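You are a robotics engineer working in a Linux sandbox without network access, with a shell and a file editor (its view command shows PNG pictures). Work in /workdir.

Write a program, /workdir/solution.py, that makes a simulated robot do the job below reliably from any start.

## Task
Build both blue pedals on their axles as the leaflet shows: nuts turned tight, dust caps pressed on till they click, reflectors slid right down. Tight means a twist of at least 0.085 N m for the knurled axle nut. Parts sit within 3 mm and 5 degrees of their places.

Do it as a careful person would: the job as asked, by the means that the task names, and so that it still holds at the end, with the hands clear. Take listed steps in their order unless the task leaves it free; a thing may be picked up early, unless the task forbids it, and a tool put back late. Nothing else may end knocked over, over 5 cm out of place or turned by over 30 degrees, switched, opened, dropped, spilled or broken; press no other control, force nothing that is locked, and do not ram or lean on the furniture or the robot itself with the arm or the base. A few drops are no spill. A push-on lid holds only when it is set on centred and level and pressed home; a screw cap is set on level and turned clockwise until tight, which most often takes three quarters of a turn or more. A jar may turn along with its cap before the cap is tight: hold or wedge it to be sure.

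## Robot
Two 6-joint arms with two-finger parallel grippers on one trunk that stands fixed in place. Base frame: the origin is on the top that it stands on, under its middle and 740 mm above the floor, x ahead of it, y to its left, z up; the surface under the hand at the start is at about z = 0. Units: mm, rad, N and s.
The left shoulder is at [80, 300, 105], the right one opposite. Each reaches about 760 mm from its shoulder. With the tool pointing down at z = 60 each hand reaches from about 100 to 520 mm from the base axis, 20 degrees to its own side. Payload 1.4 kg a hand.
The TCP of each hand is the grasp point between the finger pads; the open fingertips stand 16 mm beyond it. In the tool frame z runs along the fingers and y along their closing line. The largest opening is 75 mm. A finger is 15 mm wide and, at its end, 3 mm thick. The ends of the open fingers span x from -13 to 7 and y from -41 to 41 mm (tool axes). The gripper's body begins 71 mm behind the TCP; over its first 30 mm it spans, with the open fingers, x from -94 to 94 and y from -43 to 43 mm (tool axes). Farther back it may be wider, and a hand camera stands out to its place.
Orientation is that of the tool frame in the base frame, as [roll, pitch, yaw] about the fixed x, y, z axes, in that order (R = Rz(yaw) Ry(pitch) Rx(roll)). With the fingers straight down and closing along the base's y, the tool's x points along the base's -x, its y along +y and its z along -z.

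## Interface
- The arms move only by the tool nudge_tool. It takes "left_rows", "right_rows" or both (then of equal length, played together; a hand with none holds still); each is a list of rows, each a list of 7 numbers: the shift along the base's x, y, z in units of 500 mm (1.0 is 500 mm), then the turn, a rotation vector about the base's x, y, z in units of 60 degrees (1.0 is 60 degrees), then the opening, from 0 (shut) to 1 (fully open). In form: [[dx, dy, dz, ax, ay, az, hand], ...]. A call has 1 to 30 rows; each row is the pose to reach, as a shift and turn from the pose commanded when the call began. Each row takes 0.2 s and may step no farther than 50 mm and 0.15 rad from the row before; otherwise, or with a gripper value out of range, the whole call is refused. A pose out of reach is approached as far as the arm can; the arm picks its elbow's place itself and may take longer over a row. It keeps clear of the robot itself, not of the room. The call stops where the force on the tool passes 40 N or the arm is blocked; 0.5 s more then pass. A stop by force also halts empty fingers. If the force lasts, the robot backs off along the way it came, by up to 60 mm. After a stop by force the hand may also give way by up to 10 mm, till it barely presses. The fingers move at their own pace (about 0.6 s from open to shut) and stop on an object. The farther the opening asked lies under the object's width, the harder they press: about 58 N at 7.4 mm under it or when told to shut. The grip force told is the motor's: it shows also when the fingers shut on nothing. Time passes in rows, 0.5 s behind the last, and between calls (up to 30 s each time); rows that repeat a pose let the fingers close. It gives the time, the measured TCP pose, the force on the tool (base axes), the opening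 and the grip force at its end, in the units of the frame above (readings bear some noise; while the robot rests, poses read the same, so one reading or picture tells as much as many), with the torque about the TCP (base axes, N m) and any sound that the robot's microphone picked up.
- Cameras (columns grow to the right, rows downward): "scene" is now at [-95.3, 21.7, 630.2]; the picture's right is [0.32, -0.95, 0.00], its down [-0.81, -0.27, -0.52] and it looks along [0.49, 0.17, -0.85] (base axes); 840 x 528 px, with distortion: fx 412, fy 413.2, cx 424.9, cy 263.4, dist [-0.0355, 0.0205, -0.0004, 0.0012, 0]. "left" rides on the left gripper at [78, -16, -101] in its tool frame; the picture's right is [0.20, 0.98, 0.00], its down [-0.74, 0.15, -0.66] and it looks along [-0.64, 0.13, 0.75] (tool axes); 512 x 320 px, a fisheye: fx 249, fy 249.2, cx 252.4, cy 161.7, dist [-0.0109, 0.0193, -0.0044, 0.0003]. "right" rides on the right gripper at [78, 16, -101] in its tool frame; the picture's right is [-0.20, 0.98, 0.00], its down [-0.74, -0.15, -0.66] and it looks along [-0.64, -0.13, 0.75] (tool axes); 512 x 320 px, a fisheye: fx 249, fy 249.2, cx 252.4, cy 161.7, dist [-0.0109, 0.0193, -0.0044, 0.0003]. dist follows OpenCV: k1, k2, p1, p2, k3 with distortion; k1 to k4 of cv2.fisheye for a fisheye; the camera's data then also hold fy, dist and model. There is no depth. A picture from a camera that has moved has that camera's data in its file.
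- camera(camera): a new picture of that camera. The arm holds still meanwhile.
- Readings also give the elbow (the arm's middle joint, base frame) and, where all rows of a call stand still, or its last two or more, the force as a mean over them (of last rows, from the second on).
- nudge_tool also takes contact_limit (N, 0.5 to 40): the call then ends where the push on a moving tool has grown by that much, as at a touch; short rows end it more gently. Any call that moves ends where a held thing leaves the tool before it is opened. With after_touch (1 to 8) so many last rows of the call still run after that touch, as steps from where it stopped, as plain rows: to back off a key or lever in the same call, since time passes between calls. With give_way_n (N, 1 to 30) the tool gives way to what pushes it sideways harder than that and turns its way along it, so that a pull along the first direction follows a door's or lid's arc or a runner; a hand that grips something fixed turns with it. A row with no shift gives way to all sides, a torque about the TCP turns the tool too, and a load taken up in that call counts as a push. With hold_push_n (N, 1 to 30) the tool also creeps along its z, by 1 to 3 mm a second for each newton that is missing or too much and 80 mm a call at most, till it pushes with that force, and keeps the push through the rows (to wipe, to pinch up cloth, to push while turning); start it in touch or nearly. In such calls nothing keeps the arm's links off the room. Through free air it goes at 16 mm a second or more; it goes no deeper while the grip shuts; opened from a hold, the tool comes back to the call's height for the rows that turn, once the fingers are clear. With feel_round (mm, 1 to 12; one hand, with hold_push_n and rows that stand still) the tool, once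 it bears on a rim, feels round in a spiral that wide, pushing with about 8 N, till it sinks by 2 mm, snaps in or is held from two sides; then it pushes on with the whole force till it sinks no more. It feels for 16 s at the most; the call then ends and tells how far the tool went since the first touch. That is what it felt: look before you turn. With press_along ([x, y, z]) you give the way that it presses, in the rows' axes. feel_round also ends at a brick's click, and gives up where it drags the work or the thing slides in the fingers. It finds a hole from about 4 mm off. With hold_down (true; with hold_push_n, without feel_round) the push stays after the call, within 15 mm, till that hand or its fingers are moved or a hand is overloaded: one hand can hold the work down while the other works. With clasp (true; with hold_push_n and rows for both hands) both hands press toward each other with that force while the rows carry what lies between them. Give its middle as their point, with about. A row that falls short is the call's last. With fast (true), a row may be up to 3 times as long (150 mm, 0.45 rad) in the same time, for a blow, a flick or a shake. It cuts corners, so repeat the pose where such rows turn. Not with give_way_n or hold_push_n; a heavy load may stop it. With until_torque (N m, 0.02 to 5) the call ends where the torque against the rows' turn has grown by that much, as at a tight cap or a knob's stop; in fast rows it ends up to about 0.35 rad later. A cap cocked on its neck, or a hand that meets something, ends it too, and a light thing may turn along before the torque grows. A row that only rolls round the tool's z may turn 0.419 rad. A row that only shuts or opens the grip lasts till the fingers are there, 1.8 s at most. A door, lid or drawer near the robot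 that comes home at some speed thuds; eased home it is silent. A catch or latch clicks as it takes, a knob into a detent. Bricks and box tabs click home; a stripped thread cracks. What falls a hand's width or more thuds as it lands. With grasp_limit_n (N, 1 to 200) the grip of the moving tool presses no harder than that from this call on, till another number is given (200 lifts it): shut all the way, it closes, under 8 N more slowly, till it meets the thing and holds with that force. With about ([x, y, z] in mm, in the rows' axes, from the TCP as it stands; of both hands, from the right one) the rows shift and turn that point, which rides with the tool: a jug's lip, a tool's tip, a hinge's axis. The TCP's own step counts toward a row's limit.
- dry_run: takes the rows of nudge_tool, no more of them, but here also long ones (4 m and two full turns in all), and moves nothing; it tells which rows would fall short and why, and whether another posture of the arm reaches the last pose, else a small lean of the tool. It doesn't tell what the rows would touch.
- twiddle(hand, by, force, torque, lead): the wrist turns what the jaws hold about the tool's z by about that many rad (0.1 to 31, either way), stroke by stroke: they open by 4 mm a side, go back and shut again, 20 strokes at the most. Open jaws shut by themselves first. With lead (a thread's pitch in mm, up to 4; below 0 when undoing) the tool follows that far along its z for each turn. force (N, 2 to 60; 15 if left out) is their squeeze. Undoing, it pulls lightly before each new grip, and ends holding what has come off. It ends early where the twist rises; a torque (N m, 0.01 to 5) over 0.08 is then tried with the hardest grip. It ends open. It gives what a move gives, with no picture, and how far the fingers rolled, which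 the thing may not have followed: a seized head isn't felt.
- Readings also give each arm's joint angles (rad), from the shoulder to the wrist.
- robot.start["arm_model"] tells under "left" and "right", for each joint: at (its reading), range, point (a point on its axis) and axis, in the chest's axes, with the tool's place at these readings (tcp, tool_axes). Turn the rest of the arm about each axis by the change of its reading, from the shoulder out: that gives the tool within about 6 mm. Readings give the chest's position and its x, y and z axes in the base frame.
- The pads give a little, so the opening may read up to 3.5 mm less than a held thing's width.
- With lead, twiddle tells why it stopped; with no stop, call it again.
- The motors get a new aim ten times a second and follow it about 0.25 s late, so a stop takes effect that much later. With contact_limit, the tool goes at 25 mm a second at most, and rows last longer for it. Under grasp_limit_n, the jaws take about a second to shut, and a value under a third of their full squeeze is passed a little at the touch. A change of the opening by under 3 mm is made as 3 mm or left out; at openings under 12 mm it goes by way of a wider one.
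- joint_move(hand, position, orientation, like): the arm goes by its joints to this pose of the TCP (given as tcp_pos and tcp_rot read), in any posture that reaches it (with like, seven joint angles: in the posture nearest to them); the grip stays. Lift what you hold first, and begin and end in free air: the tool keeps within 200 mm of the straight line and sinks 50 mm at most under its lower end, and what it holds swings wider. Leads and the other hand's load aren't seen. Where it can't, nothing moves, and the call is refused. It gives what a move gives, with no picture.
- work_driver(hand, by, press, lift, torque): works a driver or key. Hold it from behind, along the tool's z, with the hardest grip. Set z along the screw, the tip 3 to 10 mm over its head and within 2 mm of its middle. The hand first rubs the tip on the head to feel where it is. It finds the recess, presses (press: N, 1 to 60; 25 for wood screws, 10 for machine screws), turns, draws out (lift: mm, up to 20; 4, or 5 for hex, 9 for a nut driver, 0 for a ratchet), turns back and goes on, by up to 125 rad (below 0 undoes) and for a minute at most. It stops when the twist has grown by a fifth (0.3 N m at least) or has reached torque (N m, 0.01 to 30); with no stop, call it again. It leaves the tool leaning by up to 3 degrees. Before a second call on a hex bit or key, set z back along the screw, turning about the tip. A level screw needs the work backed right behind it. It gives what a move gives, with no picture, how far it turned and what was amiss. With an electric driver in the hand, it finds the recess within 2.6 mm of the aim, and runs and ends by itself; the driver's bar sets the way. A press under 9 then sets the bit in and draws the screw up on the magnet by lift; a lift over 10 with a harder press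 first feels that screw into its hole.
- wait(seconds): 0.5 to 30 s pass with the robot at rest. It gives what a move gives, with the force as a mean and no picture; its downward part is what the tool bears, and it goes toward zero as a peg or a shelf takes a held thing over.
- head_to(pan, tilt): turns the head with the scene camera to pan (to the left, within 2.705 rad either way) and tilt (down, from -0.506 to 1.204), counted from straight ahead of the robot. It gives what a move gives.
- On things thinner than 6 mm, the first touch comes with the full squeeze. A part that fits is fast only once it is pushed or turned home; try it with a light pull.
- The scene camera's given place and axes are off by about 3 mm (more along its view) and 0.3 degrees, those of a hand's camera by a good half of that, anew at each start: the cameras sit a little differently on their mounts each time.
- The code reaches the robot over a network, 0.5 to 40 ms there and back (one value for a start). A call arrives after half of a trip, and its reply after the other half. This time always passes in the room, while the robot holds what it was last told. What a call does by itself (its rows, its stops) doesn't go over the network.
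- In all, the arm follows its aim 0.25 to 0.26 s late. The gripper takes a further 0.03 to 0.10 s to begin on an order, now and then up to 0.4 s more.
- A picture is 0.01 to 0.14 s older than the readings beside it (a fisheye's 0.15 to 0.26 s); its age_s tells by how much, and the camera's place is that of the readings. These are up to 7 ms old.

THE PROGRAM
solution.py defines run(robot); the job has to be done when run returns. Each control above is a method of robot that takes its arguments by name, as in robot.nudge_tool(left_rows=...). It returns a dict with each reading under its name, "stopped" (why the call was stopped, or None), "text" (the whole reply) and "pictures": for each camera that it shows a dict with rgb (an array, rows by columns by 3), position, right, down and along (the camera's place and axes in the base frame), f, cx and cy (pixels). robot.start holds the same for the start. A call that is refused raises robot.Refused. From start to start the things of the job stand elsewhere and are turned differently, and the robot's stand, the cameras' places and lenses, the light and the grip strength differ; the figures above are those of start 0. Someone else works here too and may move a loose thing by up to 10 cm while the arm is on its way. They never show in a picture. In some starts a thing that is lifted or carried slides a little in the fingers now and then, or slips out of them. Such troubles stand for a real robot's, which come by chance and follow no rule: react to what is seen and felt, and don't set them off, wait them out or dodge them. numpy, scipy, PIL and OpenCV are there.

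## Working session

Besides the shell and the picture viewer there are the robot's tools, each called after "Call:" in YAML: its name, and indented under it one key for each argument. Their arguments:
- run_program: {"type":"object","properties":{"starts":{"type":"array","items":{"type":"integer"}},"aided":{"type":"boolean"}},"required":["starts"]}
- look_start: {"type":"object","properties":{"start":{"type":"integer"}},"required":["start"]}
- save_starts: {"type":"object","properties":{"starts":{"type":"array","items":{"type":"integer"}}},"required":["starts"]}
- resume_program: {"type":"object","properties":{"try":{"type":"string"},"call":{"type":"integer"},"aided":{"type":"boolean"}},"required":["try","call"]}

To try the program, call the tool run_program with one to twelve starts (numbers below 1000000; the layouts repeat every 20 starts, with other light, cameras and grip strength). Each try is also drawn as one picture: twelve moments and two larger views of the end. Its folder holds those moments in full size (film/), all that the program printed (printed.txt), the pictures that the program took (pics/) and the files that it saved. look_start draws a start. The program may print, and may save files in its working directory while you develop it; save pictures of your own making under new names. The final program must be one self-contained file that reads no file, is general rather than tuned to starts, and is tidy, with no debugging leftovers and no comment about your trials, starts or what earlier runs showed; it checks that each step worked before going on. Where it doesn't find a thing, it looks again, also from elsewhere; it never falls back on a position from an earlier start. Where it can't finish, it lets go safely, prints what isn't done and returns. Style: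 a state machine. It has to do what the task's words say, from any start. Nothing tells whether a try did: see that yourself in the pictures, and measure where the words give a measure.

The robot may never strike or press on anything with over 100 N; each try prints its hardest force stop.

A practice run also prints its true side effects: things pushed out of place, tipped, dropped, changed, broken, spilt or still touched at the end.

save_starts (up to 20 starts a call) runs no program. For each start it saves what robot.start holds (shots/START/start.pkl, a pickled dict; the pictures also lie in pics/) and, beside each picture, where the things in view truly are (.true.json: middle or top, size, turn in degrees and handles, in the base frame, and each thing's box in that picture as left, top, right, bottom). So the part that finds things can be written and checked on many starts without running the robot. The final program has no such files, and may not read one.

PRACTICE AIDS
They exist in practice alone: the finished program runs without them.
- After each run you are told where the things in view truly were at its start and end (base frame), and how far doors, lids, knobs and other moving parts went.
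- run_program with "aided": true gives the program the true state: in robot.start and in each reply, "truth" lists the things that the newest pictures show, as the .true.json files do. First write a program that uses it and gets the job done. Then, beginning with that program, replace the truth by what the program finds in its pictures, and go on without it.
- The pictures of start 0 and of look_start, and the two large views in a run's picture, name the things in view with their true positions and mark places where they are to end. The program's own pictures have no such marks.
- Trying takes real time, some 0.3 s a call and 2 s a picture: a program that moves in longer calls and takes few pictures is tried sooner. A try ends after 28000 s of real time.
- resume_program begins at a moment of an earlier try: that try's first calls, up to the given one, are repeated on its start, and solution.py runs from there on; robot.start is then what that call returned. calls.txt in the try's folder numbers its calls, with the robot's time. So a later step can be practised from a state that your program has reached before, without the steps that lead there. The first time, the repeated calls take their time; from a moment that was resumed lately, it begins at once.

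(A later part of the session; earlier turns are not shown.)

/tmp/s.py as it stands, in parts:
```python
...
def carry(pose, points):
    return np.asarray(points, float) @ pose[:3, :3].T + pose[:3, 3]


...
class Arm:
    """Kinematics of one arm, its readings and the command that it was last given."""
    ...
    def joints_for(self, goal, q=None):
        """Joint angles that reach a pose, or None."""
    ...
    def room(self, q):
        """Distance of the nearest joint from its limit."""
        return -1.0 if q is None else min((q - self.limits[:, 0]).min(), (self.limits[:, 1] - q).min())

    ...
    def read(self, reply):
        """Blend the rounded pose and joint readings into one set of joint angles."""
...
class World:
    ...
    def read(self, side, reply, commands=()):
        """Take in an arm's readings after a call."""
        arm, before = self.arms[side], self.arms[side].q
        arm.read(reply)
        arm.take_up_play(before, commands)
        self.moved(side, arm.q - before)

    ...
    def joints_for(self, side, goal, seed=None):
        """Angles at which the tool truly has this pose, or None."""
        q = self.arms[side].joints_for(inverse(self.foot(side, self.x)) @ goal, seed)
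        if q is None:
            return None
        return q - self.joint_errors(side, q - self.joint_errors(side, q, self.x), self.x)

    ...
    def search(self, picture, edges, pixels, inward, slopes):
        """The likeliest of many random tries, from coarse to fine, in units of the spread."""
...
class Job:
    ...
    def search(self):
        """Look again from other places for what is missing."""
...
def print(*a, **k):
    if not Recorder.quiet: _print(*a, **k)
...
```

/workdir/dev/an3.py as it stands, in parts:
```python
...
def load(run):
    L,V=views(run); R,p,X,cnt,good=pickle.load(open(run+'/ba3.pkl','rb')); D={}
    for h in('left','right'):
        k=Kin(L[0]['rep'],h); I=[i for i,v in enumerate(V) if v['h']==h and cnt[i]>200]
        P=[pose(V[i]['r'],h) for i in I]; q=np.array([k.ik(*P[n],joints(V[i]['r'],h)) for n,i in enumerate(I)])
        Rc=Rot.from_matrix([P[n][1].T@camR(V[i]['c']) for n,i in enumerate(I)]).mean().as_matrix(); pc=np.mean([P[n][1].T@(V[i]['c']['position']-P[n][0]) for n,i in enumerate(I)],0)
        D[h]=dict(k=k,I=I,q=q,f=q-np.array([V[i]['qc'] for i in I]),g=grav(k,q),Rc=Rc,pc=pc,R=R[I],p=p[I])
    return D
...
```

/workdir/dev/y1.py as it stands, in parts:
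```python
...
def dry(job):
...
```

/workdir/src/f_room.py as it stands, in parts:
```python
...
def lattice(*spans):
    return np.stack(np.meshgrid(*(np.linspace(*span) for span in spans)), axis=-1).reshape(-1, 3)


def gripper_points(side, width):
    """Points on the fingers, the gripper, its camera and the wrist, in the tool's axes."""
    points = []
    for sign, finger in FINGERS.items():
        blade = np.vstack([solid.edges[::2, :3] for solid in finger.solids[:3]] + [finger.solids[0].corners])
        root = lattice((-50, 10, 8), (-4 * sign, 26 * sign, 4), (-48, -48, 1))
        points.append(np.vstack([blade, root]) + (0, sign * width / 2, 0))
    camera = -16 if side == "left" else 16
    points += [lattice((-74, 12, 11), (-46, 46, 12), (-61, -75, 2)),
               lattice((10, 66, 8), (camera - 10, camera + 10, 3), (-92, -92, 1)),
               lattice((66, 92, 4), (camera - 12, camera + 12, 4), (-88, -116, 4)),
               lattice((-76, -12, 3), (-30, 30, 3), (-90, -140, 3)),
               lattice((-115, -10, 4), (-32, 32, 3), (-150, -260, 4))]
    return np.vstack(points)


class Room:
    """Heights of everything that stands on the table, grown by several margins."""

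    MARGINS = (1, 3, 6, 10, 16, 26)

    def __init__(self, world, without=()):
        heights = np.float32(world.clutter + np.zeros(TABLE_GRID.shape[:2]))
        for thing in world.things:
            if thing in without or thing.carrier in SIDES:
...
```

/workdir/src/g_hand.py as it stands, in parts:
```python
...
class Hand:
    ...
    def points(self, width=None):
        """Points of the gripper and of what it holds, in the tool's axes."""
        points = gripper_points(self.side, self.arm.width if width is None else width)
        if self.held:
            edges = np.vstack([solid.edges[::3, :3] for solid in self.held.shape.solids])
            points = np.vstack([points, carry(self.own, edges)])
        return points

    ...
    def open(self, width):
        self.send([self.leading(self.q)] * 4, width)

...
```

```bash
cd /workdir; python3 - <<'E'
s=open('/workdir/src/f_room.py').read()
a=s.index("        root = lattice"); b=s.index("class Room")
s=s[:a]+"""        root = lattice((-87, 10, 13), (-4 * sign, 26 * sign, 5), (-46, -46, 1))
        points.append(np.vstack([blade, root]) + (0, sign * width / 2, 0))
    camera = -16 if side == "left" else 16
    points += [lattice((-87, 12, 12), (-44, 44, 11), (-62, -62, 1)),
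               lattice((-97, 12, 13), (-44, 44, 11), (-71, -71, 1)),
               lattice((10, 66, 8), (camera - 10, camera + 10, 3), (-104, -104, 1)),
               lattice((66, 98, 5), (camera - 12, camera + 12, 4), (-96, -120, 4)),
               lattice((-97, -12, 4), (-40, 40, 4), (-90, -140, 3)),
               lattice((-115, -10, 4), (-32, 32, 3), (-150, -260, 4))]
    return np.vstack(points)


"""+s[b:]
open('/workdir/src/f_room.py','w').write(s)
E
python3 - <<'E'
exec(open('/workdir/dev/lib.py').read())
import re
D=pickle.load(open('/workdir/runs/019_start40/dry.pkl','rb')); L=pickle.load(open('/workdir/runs/019_start40/log.pkl','rb')); arm=Arm(L[0][2],'right')
P=gripper_points('right',34)
for tag,poses,t in D:
    m=re.search(r'\(row (\d+): ([^;]*);',t)
    i=int(m.group(1))-1 if m else len(poses)-1
    Q=carry(poses[i],P); out=[]
    for c in ((80,-300),(0,0),(80,300)):
        d=np.linalg.norm(Q[:,:2]-c,axis=1); k=d.argmin(); out.append((int(d[k]),int(Q[k,2])))
    q=arm.joints_for(poses[i])
    print(tag,i+1,(m.group(2)[8:22] if m else 'ok'),poses[i][:3,3].round(),out, None if q is None else (q[1:3].round(2),round(arm.room(q),2)))
E
```

```text
('own', 12, -90, 10, 22) 28 would meet the [ 183. -278.   22.] [(61, 85), (229, 119), (466, 119)] (array([-0.56,  2.62]), np.float64(0.44))
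('own', 12, -90, 10, 85) 2 at its end (1  [ 355. -248.  185.] [(236, 248), (361, 282), (500, 282)] (array([0.14, 1.42]), np.float64(-0.05))
('own', 12, -90, 60, 22) 24 would meet the [ 136. -167.   22.] [(99, 98), (94, 119), (384, 119)] (array([-0.42,  2.55]), np.float64(0.51))
('own', 12, -90, 60, 85) 2 at its end (1  [210. -40. 185.] [(246, 261), (109, 282), (258, 282)] (array([0.14, 1.42]), np.float64(-0.05))
('own', 12, -45, 10, 22) 30 would meet the [ 169. -281.   22.] [(39, 278), (207, 119), (488, 119)] (array([-0.66,  2.66]), np.float64(0.4))
('own', 12, -45, 10, 85) 30 ok [ 169. -281.   85.] [(39, 341), (207, 182), (488, 182)] (array([-0.68,  2.41]), np.float64(0.28))
('own', 12, -45, 60, 22) 30 would meet the [ 116. -204.   22.] [(51, 88), (185, 88), (452, 111)] (array([-0.66,  2.66]), np.float64(0.4))
('own', 12, -45, 60, 85) 30 ok [ 116. -204.   85.] [(51, 151), (185, 151), (452, 174)] (array([-0.68,  2.41]), np.float64(0.28))
('own', 12, 0, 10, 22) 20 would meet the [ 238. -269.   22.] [(41, 119), (285, 119), (544, 88)] (array([-0.31,  2.49]), np.float64(0.56))
('own', 12, 0, 10, 85) 25 would meet the [ 204. -275.   85.] [(9, 182), (279, 182), (543, 143)] (array([-0.53,  2.35]), np.float64(0.43))
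('own', 12, 0, 60, 22) 20 would meet the [ 150. -143.   22.] [(54, 119), (157, 95), (359, 111)] (array([-0.31,  2.49]), np.float64(0.56))
('own', 12, 0, 60, 85) 24 would meet the [ 136. -167.   85.] [(30, 182), (157, 174), (380, 174)] (array([-0.5 ,  2.34]), np.float64(0.45))
('own', 12, 45, 10, 22) 28 would meet the [ 183. -278.   22.] [(44, 102), (269, 111), (500, 111)] (array([-0.58,  2.63]), np.float64(0.43))
('own', 12, 45, 10, 85) 30 ok [ 169. -281.   85.] [(36, 176), (261, 174), (499, 174)] (array([-0.68,  2.41]), np.float64(0.28))
('own', 12, 45, 60, 22) 25 would meet the [ 133. -174.   22.] [(55, 97), (128, 111), (391, 192)] (array([-0.48,  2.58]), np.float64(0.48))
('own', 12, 45, 60, 85) 30 ok [ 116. -204.   85.] [(31, 165), (147, 174), (419, 174)] (array([-0.68,  2.41]), np.float64(0.28))
('own', 12, 90, 10, 22) 28 would meet the [ 183. -278.   22.] [(61, 83), (242, 111), (506, 192)] (array([-0.56,  2.62]), np.float64(0.44))
('own', 12, 90, 10, 85) 2 at its end (1  [ 355. -248.  185.] [(236, 246), (346, 274), (524, 274)] (array([0.14, 1.42]), np.float64(-0.05))
('own', 12, 90, 60, 22) 24 would meet the [ 136. -167.   22.] [(99, 90), (126, 111), (389, 111)] (array([-0.42,  2.55]), np.float64(0.51))
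('own', 12, 90, 60, 85) 2 at its end (1  [210. -40. 185.] [(246, 253), (124, 274), (274, 274)] (array([0.14, 1.42]), np.float64(-0.05))
('own', 24, -90, 10, 22) 28 would meet the [ 183. -278.   22.] [(61, 92), (215, 91), (449, 91)] (array([-0.5,  2.6]), np.float64(0.25))
('own', 24, -90, 10, 85) 2 at its end (1  [ 355. -248.  185.] [(236, 255), (345, 426), (483, 254)] (array([0.15, 1.41]), np.float64(-0.09))
('own', 24, -90, 60, 22) 24 would meet the [ 136. -167.   22.] [(99, 107), (80, 91), (377, 91)] (array([-0.37,  2.53]), np.float64(0.29))
('own', 24, -90, 60, 85) 2 at its end (1  [210. -40. 185.] [(246, 270), (97, 254), (247, 254)] (array([0.15, 1.41]), np.float64(-0.09))
('own', 24, -45, 10, 22) 29 would meet the [ 176. -280.   22.] [(38, 154), (194, 91), (477, 91)] (array([-0.79,  2.71]), np.float64(0.34))
('own', 24, -45, 10, 85) 30 ok [ 169. -281.   85.] [(31, 217), (192, 154), (478, 154)] (array([-0.82,  2.46]), np.float64(0.28))
('own', 24, -45, 60, 22) 29 would meet the [ 119. -198.   22.] [(50, 81), (179, 81), (448, 126)] (array([-0.79,  2.71]), np.float64(0.34))
('own', 24, -45, 60, 85) 30 ok [ 116. -204.   85.] [(44, 144), (183, 144), (453, 189)] (array([-0.82,  2.46]), np.float64(0.28))
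('own', 24, 0, 10, 22) 18 would meet the [ 252. -266.   22.] [(37, 91), (285, 91), (544, 81)] (array([-0.48,  2.61]), np.float64(0.44))
('own', 24, 0, 10, 85) 20 would meet the [ 238. -269.   85.] [(24, 154), (282, 154), (543, 144)] (array([-0.6 ,  2.41]), np.float64(0.63))
('own', 24, 0, 60, 22) 18 would meet the [ 158. -131.   22.] [(51, 91), (157, 115), (363, 99)] (array([-0.48,  2.61]), np.float64(0.44))
('own', 24, 0, 60, 85) 20 would meet the [ 150. -143.   85.] [(39, 154), (157, 185), (374, 162)] (array([-0.6 ,  2.41]), np.float64(0.63))
('own', 24, 45, 10, 22) 29 would meet the [ 176. -280.   22.] [(35, 196), (269, 126), (514, 99)] (array([-0.79,  2.71]), np.float64(0.34))
('own', 24, 45, 10, 85) 30 ok [ 169. -281.   85.] [(30, 259), (265, 189), (514, 162)] (array([-0.82,  2.46]), np.float64(0.28))
('own', 24, 45, 60, 22) 24 would meet the [ 136. -167.   22.] [(59, 263), (143, 99), (406, 99)] (array([-0.6 ,  2.65]), np.float64(0.41))
('own', 24, 45, 60, 85) 30 would meet the [ 116. -204.   85.] [(27, 293), (166, 162), (438, 162)] (array([-0.82,  2.46]), np.float64(0.28))
('own', 24, 90, 10, 22) 28 would meet the [ 183. -278.   22.] [(61, 88), (260, 99), (526, 99)] (array([-0.5,  2.6]), np.float64(0.25))
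('own', 24, 90, 10, 85) 2 at its end (1  [ 355. -248.  185.] [(236, 251), (360, 289), (543, 262)] (array([0.15, 1.41]), np.float64(-0.09))
('own', 24, 90, 60, 22) 25 would meet the [ 133. -174.   22.] [(92, 93), (146, 99), (406, 126)] (array([-0.4 ,  2.55]), np.float64(0.29))
('own', 24, 90, 60, 85) 2 at its end (1  [210. -40. 185.] [(246, 256), (143, 262), (289, 262)] (array([0.15, 1.41]), np.float64(-0.09))
('own', 36, -90, 10, 22) 27 at its end (1  [ 190. -277.   22.] [(68, 102), (193, 238), (437, 61)] (array([-0.32,  2.55]), np.float64(-0.04))
('own', 36, -90, 10, 85) 2 at its end (1  [ 355. -248.  185.] [(236, 265), (318, 401), (465, 401)] (array([0.19, 1.4 ]), np.float64(-0.16))
('own', 36, -90, 60, 22) 23 would meet the [ 140. -161.   22.] [(106, 112), (66, 61), (364, 238)] (array([-0.22,  2.47]), np.float64(0.04))
('own', 36, -90, 60, 85) 2 at its end (1  [210. -40. 185.] [(246, 275), (68, 401), (240, 401)] (array([0.19, 1.4 ]), np.float64(-0.16))
('own', 36, -45, 10, 22) 27 would meet the [ 190. -277.   22.] [(42, 142), (187, 61), (467, 238)] (array([-0.79,  2.75]), np.float64(0.31))
('own', 36, -45, 10, 85) 30 would meet the [ 169. -281.   85.] [(25, 135), (182, 124), (471, 301)] (array([-0.86,  2.51]), np.float64(0.19))
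('own', 36, -45, 60, 22) 28 would meet the [ 123. -192.   22.] [(52, 72), (173, 72), (444, 136)] (array([-0.82,  2.75]), np.float64(0.3))
('own', 36, -45, 60, 85) 29 would meet the [ 119. -198.   85.] [(46, 135), (178, 135), (450, 199)] (array([-0.84,  2.5 ]), np.float64(0.24))
('own', 36, 0, 10, 22) 18 would meet the [ 252. -266.   22.] [(26, 61), (279, 238), (543, 72)] (array([-0.73,  2.78]), np.float64(0.28))
('own', 36, 0, 10, 85) 16 would meet the [ 266. -264.   85.] [(40, 124), (282, 301), (544, 135)] (array([-0.69,  2.52]), np.float64(0.54))
('own', 36, 0, 60, 22) 11 would meet the [182. -89.  22.] [(86, 61), (157, 99), (340, 110)] (array([-0.44,  2.67]), np.float64(0.39))
('own', 36, 0, 60, 85) 16 would meet the [ 165. -119.   85.] [(53, 124), (157, 188), (366, 173)] (array([-0.69,  2.52]), np.float64(0.54))
('own', 36, 45, 10, 22) 25 would meet the [ 204. -275.   22.] [(50, 142), (288, 110), (526, 110)] (array([-0.73,  2.73]), np.float64(0.32))
('own', 36, 45, 10, 85) 29 would meet the [ 176. -280.   85.] [(27, 205), (274, 173), (526, 173)] (array([-0.84,  2.5 ]), np.float64(0.24))
('own', 36, 45, 60, 22) 23 would meet the [ 140. -161.   22.] [(61, 258), (157, 110), (418, 110)] (array([-0.66,  2.71]), np.float64(0.34))
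('own', 36, 45, 60, 85) 29 would meet the [ 119. -198.   85.] [(28, 205), (179, 173), (450, 173)] (array([-0.84,  2.5 ]), np.float64(0.24))
('own', 36, 90, 10, 22) 27 at its end (1  [ 190. -277.   22.] [(68, 96), (279, 110), (544, 110)] (array([-0.32,  2.55]), np.float64(-0.04))
('own', 36, 90, 10, 85) 2 at its end (1  [ 355. -248.  185.] [(236, 259), (372, 273), (560, 273)] (array([0.19, 1.4 ]), np.float64(-0.16))
('own', 36, 90, 60, 22) 25 would meet the [ 133. -174.   22.] [(92, 86), (163, 110), (416, 110)] (array([-0.27,  2.51]), np.float64(0.0))
('own', 36, 90, 60, 85) 2 at its end (1  [210. -40. 185.] [(246, 249), (160, 273), (303, 273)] (array([0.19, 1.4 ]), np.float64(-0.16))
('pole', 12, -80, -100) 30 ok [  71. -100.   30.] [(155, 90), (71, 96), (352, 104)] (array([-0.22,  2.38]), np.float64(0.6))
('pole', 12, -80, 0) 23 would meet the [120.   0.  30.] [(256, 96), (6, 119), (255, 96)] (array([0.18, 1.99]), np.float64(0.61))
('pole', 12, -80, 100) 2 at its end (1  [260. 100. 130.] [(392, 196), (200, 227), (156, 227)] (array([0.8 , 0.67]), np.float64(-0.1))
('pole', 12, -80, 220) 2 at its end (1  [260. 220. 130.] [(503, 196), (285, 227), (72, 227)] None
('pole', 12, -40, -100) 30 ok [  71. -100.   30.] [(146, 286), (76, 108), (311, 119)] (array([-0.24,  2.4 ]), np.float64(0.65))
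('pole', 12, -40, 0) 28 would meet the [85.  0. 30.] [(232, 127), (32, 286), (214, 119)] (array([0.15, 2.03]), np.float64(0.74))
('pole', 12, -40, 100) 28 would meet the [ 85. 100.  30.] [(325, 127), (15, 127), (115, 119)] (array([0.52, 1.53]), np.float64(0.61))
('pole', 12, -40, 220) 2 at its end (1  [260. 220. 130.] [(470, 227), (224, 227), (129, 219)] None
('pole', 12, 0, -100) 30 would meet the [  71. -100.   30.] [(81, 127), (36, 119), (318, 200)] (array([-0.24,  2.41]), np.float64(0.65))
('pole', 12, 0, 0) 26 would meet the [99.  0. 30.] [(180, 127), (54, 90), (215, 200)] (array([0.15, 2.03]), np.float64(0.79))
('pole', 12, 0, 100) 30 ok [ 71. 100.  30.] [(279, 127), (40, 114), (118, 200)] (array([0.51, 1.55]), np.float64(0.66))
('pole', 12, 0, 220) 2 at its end (1  [260. 220. 130.] [(429, 227), (223, 227), (152, 195)] None
('pole', 12, 40, -100) 30 ok [  71. -100.   30.] [(95, 127), (41, 200), (310, 119)] (array([-0.24,  2.4 ]), np.float64(0.65))
('pole', 12, 40, 0) 25 would meet the [106.   0.  30.] [(193, 127), (46, 104), (209, 119)] (array([0.16, 2.02]), np.float64(0.74))
('pole', 12, 40, 100) 30 ok [ 71. 100.  30.] [(291, 127), (74, 96), (112, 119)] (array([0.51, 1.54]), np.float64(0.61))
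('pole', 12, 40, 220) 2 at its end (1  [260. 220. 130.] [(441, 227), (289, 227), (113, 219)] None
('pole', 12, 80, -100) 27 would meet the [  92. -100.   30.] [(151, 96), (44, 119), (335, 119)] (array([-0.21,  2.38]), np.float64(0.6))
('pole', 12, 80, 0) 24 would meet the [113.   0.  30.] [(253, 96), (25, 200), (232, 119)] (array([0.18, 1.99]), np.float64(0.61))
('pole', 12, 80, 100) 2 at its end (1  [260. 100. 130.] [(390, 196), (203, 219), (183, 300)] (array([0.8 , 0.67]), np.float64(-0.1))
('pole', 12, 80, 220) 2 at its end (1  [260. 220. 130.] [(502, 196), (280, 219), (114, 300)] None
('pole', 30, -80, -100) 30 ok [  71. -100.   30.] [(155, 103), (65, 85), (352, 139)] (array([-0.21,  2.4 ]), np.float64(0.43))
('pole', 30, -80, 0) 18 would meet the [155.   0.  30.] [(263, 82), (25, 84), (252, 85)] (array([0.21, 1.98]), np.float64(0.52))
('pole', 30, -80, 100) 30 ok [ 71. 100.  30.] [(353, 85), (54, 157), (152, 122)] (array([0.51, 1.56]), np.float64(0.5))
('pole', 30, -80, 220) 2 at its end (1  [260. 220. 130.] [(501, 185), (251, 360), (49, 184)] None
('pole', 30, -40, -100) 30 ok [  71. -100.   30.] [(112, 260), (76, 126), (332, 113)] (array([-0.46,  2.58]), np.float64(0.47))
('pole', 30, -40, 0) 27 would meet the [92.  0. 30.] [(200, 260), (24, 157), (233, 113)] (array([-0.03,  2.27]), np.float64(0.79))
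('pole', 30, -40, 100) 20 would meet the [141. 100.  30.] [(299, 260), (27, 84), (153, 139)] (array([0.35, 1.82]), np.float64(0.96))
('pole', 30, -40, 220) 2 at its end (1  [260. 220. 130.] [(442, 360), (201, 184), (125, 360)] None
('pole', 30, 0, -100) 24 would meet the [ 113. -100.   30.] [(61, 84), (92, 139), (338, 113)] (array([-0.55,  2.64]), np.float64(0.41))
('pole', 30, 0, 0) 26 would meet the [99.  0. 30.] [(156, 84), (54, 103), (243, 113)] (array([-0.11,  2.36]), np.float64(0.7))
('pole', 30, 0, 100) 30 ok [ 71. 100.  30.] [(255, 84), (36, 228), (148, 113)] (array([0.26, 1.96]), np.float64(1.09))
('pole', 30, 0, 220) 2 can't take tha [260. 220. 130.] [(405, 184), (205, 184), (152, 217)] None
('pole', 30, 40, -100) 30 ok [  71. -100.   30.] [(87, 84), (70, 113), (332, 113)] (array([-0.46,  2.58]), np.float64(0.47))
('pole', 30, 40, 0) 27 would meet the [92.  0. 30.] [(178, 84), (32, 139), (233, 113)] (array([-0.03,  2.27]), np.float64(0.79))
('pole', 30, 40, 100) 30 ok [ 71. 100.  30.] [(275, 84), (73, 82), (132, 113)] (array([0.32, 1.86]), np.float64(0.96))
('pole', 30, 40, 220) 2 can't take tha [260. 220. 130.] [(424, 184), (284, 185), (130, 213)] None
('pole', 30, 80, -100) 27 would meet the [  92. -100.   30.] [(149, 85), (70, 113), (343, 113)] (array([-0.2 ,  2.39]), np.float64(0.43))
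('pole', 30, 80, 0) 24 would meet the [113.   0.  30.] [(250, 85), (53, 113), (241, 113)] (array([0.17, 2.02]), np.float64(0.52))
('pole', 30, 80, 100) 22 would meet the [127. 100.  30.] [(351, 85), (99, 113), (142, 113)] (array([0.53, 1.53]), np.float64(0.49))
('pole', 30, 80, 220) 2 at its end (1  [260. 220. 130.] [(499, 185), (285, 239), (143, 213)] None
('other', 18, 30, 200) 20 can't take tha [200. 230.  30.] [(413, 113), (178, 113), (89, 107)] None
('other', 18, 30, 300) 16 can't take tha [300. 190.  30.] [(407, 113), (233, 113), (201, 105)] None
('other', 18, 30, 380) 11 can't take tha [380. 140.  30.] [(402, 113), (285, 113), (293, 93)] None
('other', 18, 150, 200) 2 at its end (1  [200.  60. 250.] [(249, 333), (136, 326), (189, 347)] (array([0.57, 0.52]), np.float64(-0.2))
('other', 18, 150, 300) 2 at its end (1  [300.  60. 250.] [(292, 333), (207, 333), (272, 347)] None
('other', 18, 150, 380) 2 at its end (1  [380.  60. 250.] [(338, 333), (273, 333), (339, 308)] None
('other', 36, 30, 200) 28 is stretched [200. 310.  30.] [(472, 69), (219, 69), (70, 91)] None
('other', 36, 30, 300) 25 is stretched [300. 280.  30.] [(470, 69), (264, 69), (167, 80)] None
('other', 36, 30, 380) 21 is stretched [380. 240.  30.] [(468, 69), (306, 69), (249, 80)] None
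('other', 36, 150, 200) 23 can't take tha [200. 260. 150.] [(423, 189), (182, 189), (82, 243)] None
('other', 36, 150, 300) 19 can't take tha [300. 220. 150.] [(415, 189), (232, 189), (189, 221)] None
('other', 36, 150, 380) 15 can't take tha [380. 180. 150.] [(416, 189), (282, 189), (272, 200)] None
```

```bash
cd /workdir && wc -l src/*.py dev/*.py dev/*.sh && cat src/a_base.py src/b_picture.py
```

```text
   191 src/a_base.py
   193 src/b_picture.py
    73 src/c_shapes.py
   344 src/d_world.py
    89 src/e_find.py
    56 src/f_room.py
   236 src/g_hand.py
   139 src/h_plan.py
   342 src/i_job.py
    38 dev/an1.py
    45 dev/an2.py
    35 dev/an3.py
    18 dev/an4.py
    16 dev/an5.py
    15 dev/an6.py
    12 dev/an7.py
    37 dev/ba.py
    11 dev/crops.py
     9 dev/dry.py
    25 dev/e1.py
    25 dev/e2.py
    20 dev/e3.py
    21 dev/e4.py
    12 dev/e5.py
    17 dev/e6.py
    38 dev/exlib.py
    23 dev/exlib2.py
    11 dev/fake.py
    55 dev/fitdims.py
    47 dev/fitfing.py
    11 dev/gauge.py
    36 dev/geo.py
    33 dev/kin.py
    10 dev/lags.py
    25 dev/lib.py
    26 dev/ortho.py
     4 dev/ov.py
    21 dev/plot.py
    42 dev/pnpbox.py
    69 dev/rec.py
    23 dev/replay.py
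    68 dev/sfm.py
    37 dev/shapes0.py
    15 dev/sheet.py
    34 dev/sim.py
    16 dev/stiff.py
    25 dev/t_cal.py
    22 dev/t_find.py
    22 dev/t_plan.py
    24 dev/tri.py
    20 dev/x1.py
    10 dev/x2.py
    31 dev/x3.py
    43 dev/x4.py
    62 dev/x5.py
    69 dev/xa.py
    29 dev/xl.py
    66 dev/y1.py
     2 dev/build.sh
  3088 total
from collections import namedtuple
from itertools import product

import cv2
import numpy as np
from scipy.ndimage import gaussian_filter1d
from scipy.optimize import linear_sum_assignment
from scipy.spatial import ConvexHull
from scipy.spatial.transform import Rotation

SIDES = ("left", "right")
UP = np.array([0.0, 0.0, 1.0])


# ---------------------------------------------------------------- poses

def turn(vector):
    """Rotation matrix of a rotation vector."""
    return cv2.Rodrigues(np.array(vector, float))[0]


def turn_of(matrix):
    """Rotation vector of a rotation matrix."""
    return Rotation.from_matrix(matrix[:3, :3]).as_rotvec()


def frame(position=(0, 0, 0), rotation=None):
    pose = np.eye(4)
    pose[:3, 3] = position
    if rotation is not None:
        pose[:3, :3] = rotation
    return pose


def upright(x, y, z=0.0, yaw=0.0):
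    return frame((x, y, z), turn(UP * yaw))


def nudged(six):
    return frame(six[:3], turn(six[3:]))


def inverse(pose):
    return frame(-pose[:3, :3].T @ pose[:3, 3], pose[:3, :3].T)


def carry(pose, points):
    return np.asarray(points, float) @ pose[:3, :3].T + pose[:3, 3]


def shifted(pose, shift):
    return frame(pose[:3, 3] + shift, pose[:3, :3])


def difference(goal, pose):
    """Shift and turn, in outer axes, that lead from pose to goal."""
    return np.r_[goal[:3, 3] - pose[:3, 3], turn_of(goal[:3, :3] @ pose[:3, :3].T)]


def between(first, last, share):
    step = difference(last, first) * share
    return frame(first[:3, 3] + step[:3], turn(step[3:]) @ first[:3, :3])


def yaw_of(pose):
    return np.arctan2(pose[1, 0], pose[0, 0])


def wrapped(angle, period=2 * np.pi):
    return (angle + period / 2) % period - period / 2


def unit(vectors):
    return vectors / (np.linalg.norm(vectors, axis=-1, keepdims=True) + 1e-12)


def tool_axes(heading, lean, roll=0.0):
    """Fingers down, leaning out toward heading, then rolled about themselves."""
    return turn(UP * heading) @ turn((0, -lean, 0)) @ np.diag([-1.0, 1, -1]) @ turn(UP * roll)


# ---------------------------------------------------------------- arms

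class Arm:
    """Kinematics of one arm, its readings and the command that it was last given."""

    JOINTS = [0, 1, 3, 4, 5, 6]
    STIFFNESS = np.array([80.0, 80, 80, 10, 10, 10])
    FRICTION = np.array([8.0, 2, 19, 23, 15, 13]) / 1000
    FRICTION_BY_LOAD = np.array([0.0, 3.2, 0, 0, 0, 0]) / 1000
    SAG = np.array([0.0, 3, 4, 0, 0, 0]) / 1000
    BACKLASH = np.array([3.2, 1.4, 0.6, 1.2, 2.4, 1.5]) / 1000

    def __init__(self, start, side):
        model = start["arm_model"][side]
        chest = np.array(start["chest position"], float).round()
        self.side = side
        self.home = np.array(model["at"])[self.JOINTS]
        self.limits = np.array(model["range"])[self.JOINTS]
        self.points = np.array(model["point"])[self.JOINTS] + chest
        self.axes = unit(np.array(model["axis"])[self.JOINTS])
        self.rest = frame(np.array(model["tcp"]) + chest,
                          Rotation.from_matrix(np.array(model["tool_axes"]).T).as_matrix())
        self.foot = self.points[0]
        self.read(start)
        self.command = self.q.copy()
        self.opening = self.width
        self.play = np.zeros(6)

    def chain(self, q):
        """Tool pose, and each joint's axis and place."""
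        rotation, shift = np.eye(3), np.zeros(3)
        axes, points = np.empty((6, 3)), np.empty((6, 3))
        for i in range(6):
            axes[i] = rotation @ self.axes[i]
            points[i] = rotation @ self.points[i] + shift
            rotation = rotation @ turn(self.axes[i] * (q[i] - self.home[i]))
            shift = points[i] - rotation @ self.points[i]
        return frame(shift, rotation) @ self.rest, axes, points

    def pose(self, q):
        return self.chain(q)[0]

    def jacobian(self, q, point=None):
        tool, axes, points = self.chain(q)
        point = tool[:3, 3] if point is None else point
        return np.vstack([np.cross(axes, point - points).T, axes.T])

    def joints_for(self, goal, q=None):
        """Joint angles that reach a pose, or None."""
        if q is None:
            heading = np.arctan2(*(goal[:3, 3] - self.foot)[1::-1])
            roll = wrapped(np.arctan2(-goal[1, 0], -goal[0, 0]) - heading)
            q = self.home.copy()
            q[0], q[5] = heading * self.axes[0, 2], roll * np.sign(self.axes[5, 2])
        for _ in range(40):
            tool, axes, points = self.chain(q)
            error = difference(goal, tool)
            if np.abs(error[:3]).max() < 2e-3 and np.abs(error[3:]).max() < 2e-5:
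                return q
            jacobian = np.vstack([np.cross(axes, tool[:3, 3] - points).T, axes.T])
            step = np.linalg.lstsq(jacobian, error, rcond=None)[0]
            q = q + step * min(1.0, 0.4 / np.abs(step).max())
        return None

    def room(self, q):
        """Distance of the nearest joint from its limit."""
        return -1.0 if q is None else min((q - self.limits[:, 0]).min(), (self.limits[:, 1] - q).min())

    def weight_torque(self, q):
        tool, axes, points = self.chain(q)
        masses = ((1, 1.3, (points[1] + points[2]) / 2), (2, 1.0, (points[2] + points[3]) / 2),
                  (3, 0.45, (points[3] + points[4]) / 2), (4, 0.4, points[5]),
                  (5, 0.7, carry(tool, (-25, 0, -105))))
        torque = np.zeros(6)
        for link, mass, centre in masses:
            lever = centre - points[:link + 1]
            torque[:link + 1] += mass * 9.81e-3 * (axes[:link + 1, 1] * lever[:, 0] - axes[:link + 1, 0] * lever[:, 1])
        return torque

    def read(self, reply):
        """Blend the rounded pose and joint readings into one set of joint angles."""
        told = frame(reply[self.side + "_tcp_pos"],
                     Rotation.from_euler("xyz", reply[self.side + "_tcp_rot"]).as_matrix())
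        q = np.array(reply[self.side + "_joint angles"], float)[self.JOINTS]
        weights = 1 / np.r_[[0.12] * 3, [0.0008] * 3, [0.0006] * 6]
        rows = np.vstack([self.jacobian(q), np.eye(6)]) * weights[:, None]
        error = np.r_[difference(told, self.pose(q)), np.zeros(6)] * weights
        self.q = q + np.linalg.lstsq(rows, error, rcond=None)[0]
        self.width = float(reply[self.side + "_width"])
        self.grip = float(reply[self.side + "_gripper_force"])

    def friction(self, q):
        """How far each command has to lead its joint before that slides."""
        return self.FRICTION + self.FRICTION_BY_LOAD * np.abs(self.weight_torque(q))

    def take_up_play(self, start, commands):
        """Follow where each link sits in its backlash, from -1 to 1, through a move that began at start."""
        place, link, friction = start, start + self.play * self.BACKLASH, self.friction(self.q)
        for command in commands:
            place = np.clip(place, command + self.SAG - friction, command + self.SAG + friction)
            dragged = np.clip(link, place - self.BACKLASH, place + self.BACKLASH)
            link = np.where(np.abs(place - self.q) > 0.006, dragged, link)
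        self.play = np.clip((link - self.q) / self.BACKLASH, -1, 1)

    def rows(self, commands, openings):
        """Rows of nudge_tool for a list of joint commands."""
        origin = self.pose(self.command)
        scale = np.r_[[500.0] * 3, [np.radians(60)] * 3]
        return [(difference(self.pose(q), origin) / scale).tolist() + [float(np.clip(opening / 75, 0, 1))]
                for q, opening in zip(commands, openings)]


# ---------------------------------------------------------------- pictures

class Picture:
    """One camera picture: its lens, and colour channels scaled by the colour of the table."""

    TABLE = np.array([150.0, 120.0, 90.0])
    CHANNELS = {"light": (0.35, 0.45, 0.2), "wood": (1.0, 0.0, -0.5), "blue": (-0.6, 0.0, 0.6), "steel": (-0.66, 0.0, 1.1),
                "orange": (0.9, -1.2, 0.0), "red": (0.5, -1.0, 0.5), "green": (-0.5, 1.0, -0.5)}

    def __init__(self, name, data):
        self.name = name
        self.rgb = np.asarray(data["rgb"], np.float32)
        self.size = np.array(self.rgb.shape[1::-1])
        self.focal = np.array([data["f"], data.get("fy", data["f"])], float)
        self.centre = np.array([data["cx"], data["cy"]], float)
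        self.dist = np.r_[np.array(data.get("dist", []), float), np.zeros(5)]
        self.fisheye = data.get("model") == "fisheye"
        axes = np.array([data["right"], data["down"], data["along"]], float).T
        self.told = frame(data["position"], Rotation.from_matrix(axes).as_matrix())
        self.planes = {}

    def distort(self, flat):
        k, (x, y), r2 = self.dist, flat.T, (flat ** 2).sum(1)
        if self.fisheye:
            return flat * (1 + r2 * (k[0] + r2 * (k[1] + r2 * (k[2] + r2 * k[3]))))[:, None]
        skew = np.c_[2 * k[2] * x * y + k[3] * (r2 + 2 * x * x), k[2] * (r2 + 2 * y * y) + 2 * k[3] * x * y]
        return flat * (1 + r2 * (k[0] + r2 * (k[1] + r2 * k[4])))[:, None] + skew

    def pixels(self, points):
        """Pixels of points in the camera's axes."""
        if self.fisheye:
            radius = np.hypot(points[:, 0], points[:, 1]) + 1e-9
            flat = points[:, :2] * (np.minimum(np.arctan2(radius, points[:, 2]), 1.5) / radius)[:, None]
        else:
            flat = np.clip(points[:, :2] / np.maximum(points[:, 2:], 1e-3), -2, 2)
        return self.distort(flat) * self.focal + self.centre

    def rays(self, pixels):
        """Unit rays, in the camera's axes, through pixels."""
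        seen = (np.asarray(pixels, float) - self.centre) / self.focal
        flat = seen.copy()
        for _ in range(4):
            flat += seen - self.distort(flat)
        if self.fisheye:
            angle = np.linalg.norm(flat, axis=1)
            return np.c_[flat * np.sinc(angle / np.pi)[:, None], np.cos(angle)]
        return unit(np.c_[flat, np.ones(len(flat))])

    def shows(self, pixels, margin=5):
        inside = ((pixels > margin) & (pixels < self.size - 1 - margin)).all(1)
        if self.fisheye:
            inside &= np.linalg.norm((pixels - self.centre) / self.focal, axis=1) < 1.0
        return inside

    def balance(self, table_colour):
        self.rgb = self.rgb * (self.TABLE / np.maximum(table_colour, 10)).astype(np.float32)

    def plane(self, channel, blur=0.0):
        if (channel, blur) not in self.planes:
            plane = self.rgb @ np.float32(self.CHANNELS[channel])
            self.planes[channel, blur] = cv2.GaussianBlur(plane, (0, 0), blur) if blur else plane
        return self.planes[channel, blur]


def sampled(image, pixels):
    """Values of an image at a two-dimensional array of pixels."""
    return cv2.remap(image, pixels.astype(np.float32), None, cv2.INTER_LINEAR, borderMode=cv2.BORDER_REPLICATE)


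# ---------------------------------------------------------------- shapes

SPACING = 2.0


def segment(first, last):
    """Points, directions and statistical weights along a straight edge."""
    first, last = np.array(first, float), np.array(last, float)
    length = np.linalg.norm(last - first)
    count = int(np.clip(length / SPACING + 0.3, 2, 14 + length / 8))
    share = (np.arange(count)[:, None] + 0.5) / count
    weight = min(0.5 + length / 15, 3.0) / count
    return np.c_[first + (last - first) * share, np.tile(unit(last - first), (count, 1)), np.full(count, weight)]


def circle(x, y, z, radius):
    count = 32 if radius > 5 else 16
    angle = np.arange(count) * 2 * np.pi / count
    cos, sin, one = np.cos(angle), np.sin(angle), np.ones(count)
    return np.c_[x + radius * cos, y + radius * sin, z * one, -sin, cos, 0 * one, one / 5]


def rectangle(x, y, z, length, width):
    corners = [(x + i * length / 2, y + j * width / 2, z) for i, j in ((-1, -1), (1, -1), (1, 1), (-1, 1))]
    return np.vstack([segment(corners[i - 1], corners[i]) for i in range(4)])


class Hull:
    """A convex solid."""

    def __init__(self, corners):
        self.corners = np.array(corners, float)
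        hull = ConvexHull(self.corners)
        self.planes = np.unique(hull.equations.round(6), axis=0)
        creases = {tuple(sorted(np.delete(facet, k)))
                   for facet, beside, plane in zip(hull.simplices, hull.neighbors, hull.equations)
                   for k in range(3) if plane[:3] @ hull.equations[beside[k], :3] < 0.9999}
        self.edges = np.vstack([segment(*self.corners[list(pair)]) for pair in sorted(creases)])

    def trace(self, eye):
        return self.edges

    def hit(self, eye, rays):
        """How far each ray goes till it enters the solid."""
        slope = rays @ self.planes[:, :3].T
        reach = -(self.planes[:, :3] @ eye + self.planes[:, 3]) / np.where(slope == 0, 1e-12, slope)
        enter = np.where(slope < 0, reach, 0).max(1)
        return np.where(enter < np.where(slope >= 0, reach, np.inf).min(1), enter, np.inf)

    def distance(self, points):
        return (points @ self.planes[:, :3].T + self.planes[:, 3]).max(1)


class Box(Hull):
    def __init__(self, x, y, length, width, low, high):
        super().__init__([(x + i * length / 2, y + j * width / 2, z)
                          for i in (-1, 1) for j in (-1, 1) for z in (low, high)])
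        self.middle = np.array([x, y, (low + high) / 2])
        self.half = np.array([length, width, high - low]) / 2

    def distance(self, points):
        beyond = np.abs(points - self.middle) - self.half
        return np.linalg.norm(np.maximum(beyond, 0), axis=1) + np.minimum(beyond.max(1), 0)


class Rod:
    """An upright cylinder."""

    def __init__(self, x, y, diameter, low, high):
        self.middle, self.radius, self.low, self.high = np.array([x, y], float), diameter / 2, low, high
        self.edges = np.vstack([circle(x, y, z, self.radius) for z in (low, high)])
        self.corners = self.edges[:, :3]

    def trace(self, eye):
        away = eye[:2] - self.middle
        spread = np.arccos(min(1.0, self.radius / (np.linalg.norm(away) + 1e-9)))
        angles = np.arctan2(away[1], away[0]) + np.array([-spread, spread])
        sides = self.middle + self.radius * np.c_[np.cos(angles), np.sin(angles)]
        return np.vstack([self.edges] + [segment((*side, self.low), (*side, self.high)) for side in sides])

    def hit(self, eye, rays):
        away = eye[:2] - self.middle
        square = (rays[:, :2] ** 2).sum(1) + 1e-12
        nearest = -(rays[:, :2] @ away) / square
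        chord = nearest ** 2 - (away @ away - self.radius ** 2) / square
        half = np.sqrt(np.maximum(chord, 0))
        ends = (np.array([[self.low], [self.high]]) - eye[2]) / np.where(rays[:, 2] == 0, 1e-12, rays[:, 2])
        enter = np.maximum(np.maximum(nearest - half, ends.min(0)), 0)
        return np.where((chord > 0) & (enter < np.minimum(nearest + half, ends.max(0))), enter, np.inf)

    def distance(self, points):
        beyond = np.c_[np.linalg.norm(points[:, :2] - self.middle, axis=1) - self.radius,
                       np.abs(points[:, 2] - (self.low + self.high) / 2) - (self.high - self.low) / 2]
        return np.linalg.norm(np.maximum(beyond, 0), axis=1) + np.minimum(beyond.max(1), 0)


RISES, FALLS, CHANGES, STRIPE = 1, -1, 0, 2


class Shape:
    """Solids, and the edges by which a picture shows them.

    An outline is (solids, channel, kind); a mark is (loop on a level face, channel, kind).
    The kind tells what the channel does on the way in across the edge.
    """

    def __init__(self, solids, outlines=(), marks=()):
        self.solids, self.outlines, self.marks = solids, outlines, marks
        self.corners = np.vstack([solid.corners for solid in solids])
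        self.middle = (self.corners.min(0) + self.corners.max(0)) / 2
        self.reach = np.linalg.norm(self.corners - self.middle, axis=1).max()
        self.height = self.corners[:, 2].max()

    def hit(self, eye, rays, solids=None):
        depth = np.full(len(rays), np.inf)
        near = np.linalg.norm(np.cross(rays, self.middle - eye), axis=1) < self.reach
        if near.any():
            depth[near] = np.min([solid.hit(eye, rays[near]) for solid in solids or self.solids], axis=0)
        return depth

    def distance(self, points):
        return np.min([solid.distance(points) for solid in self.solids], axis=0)
```

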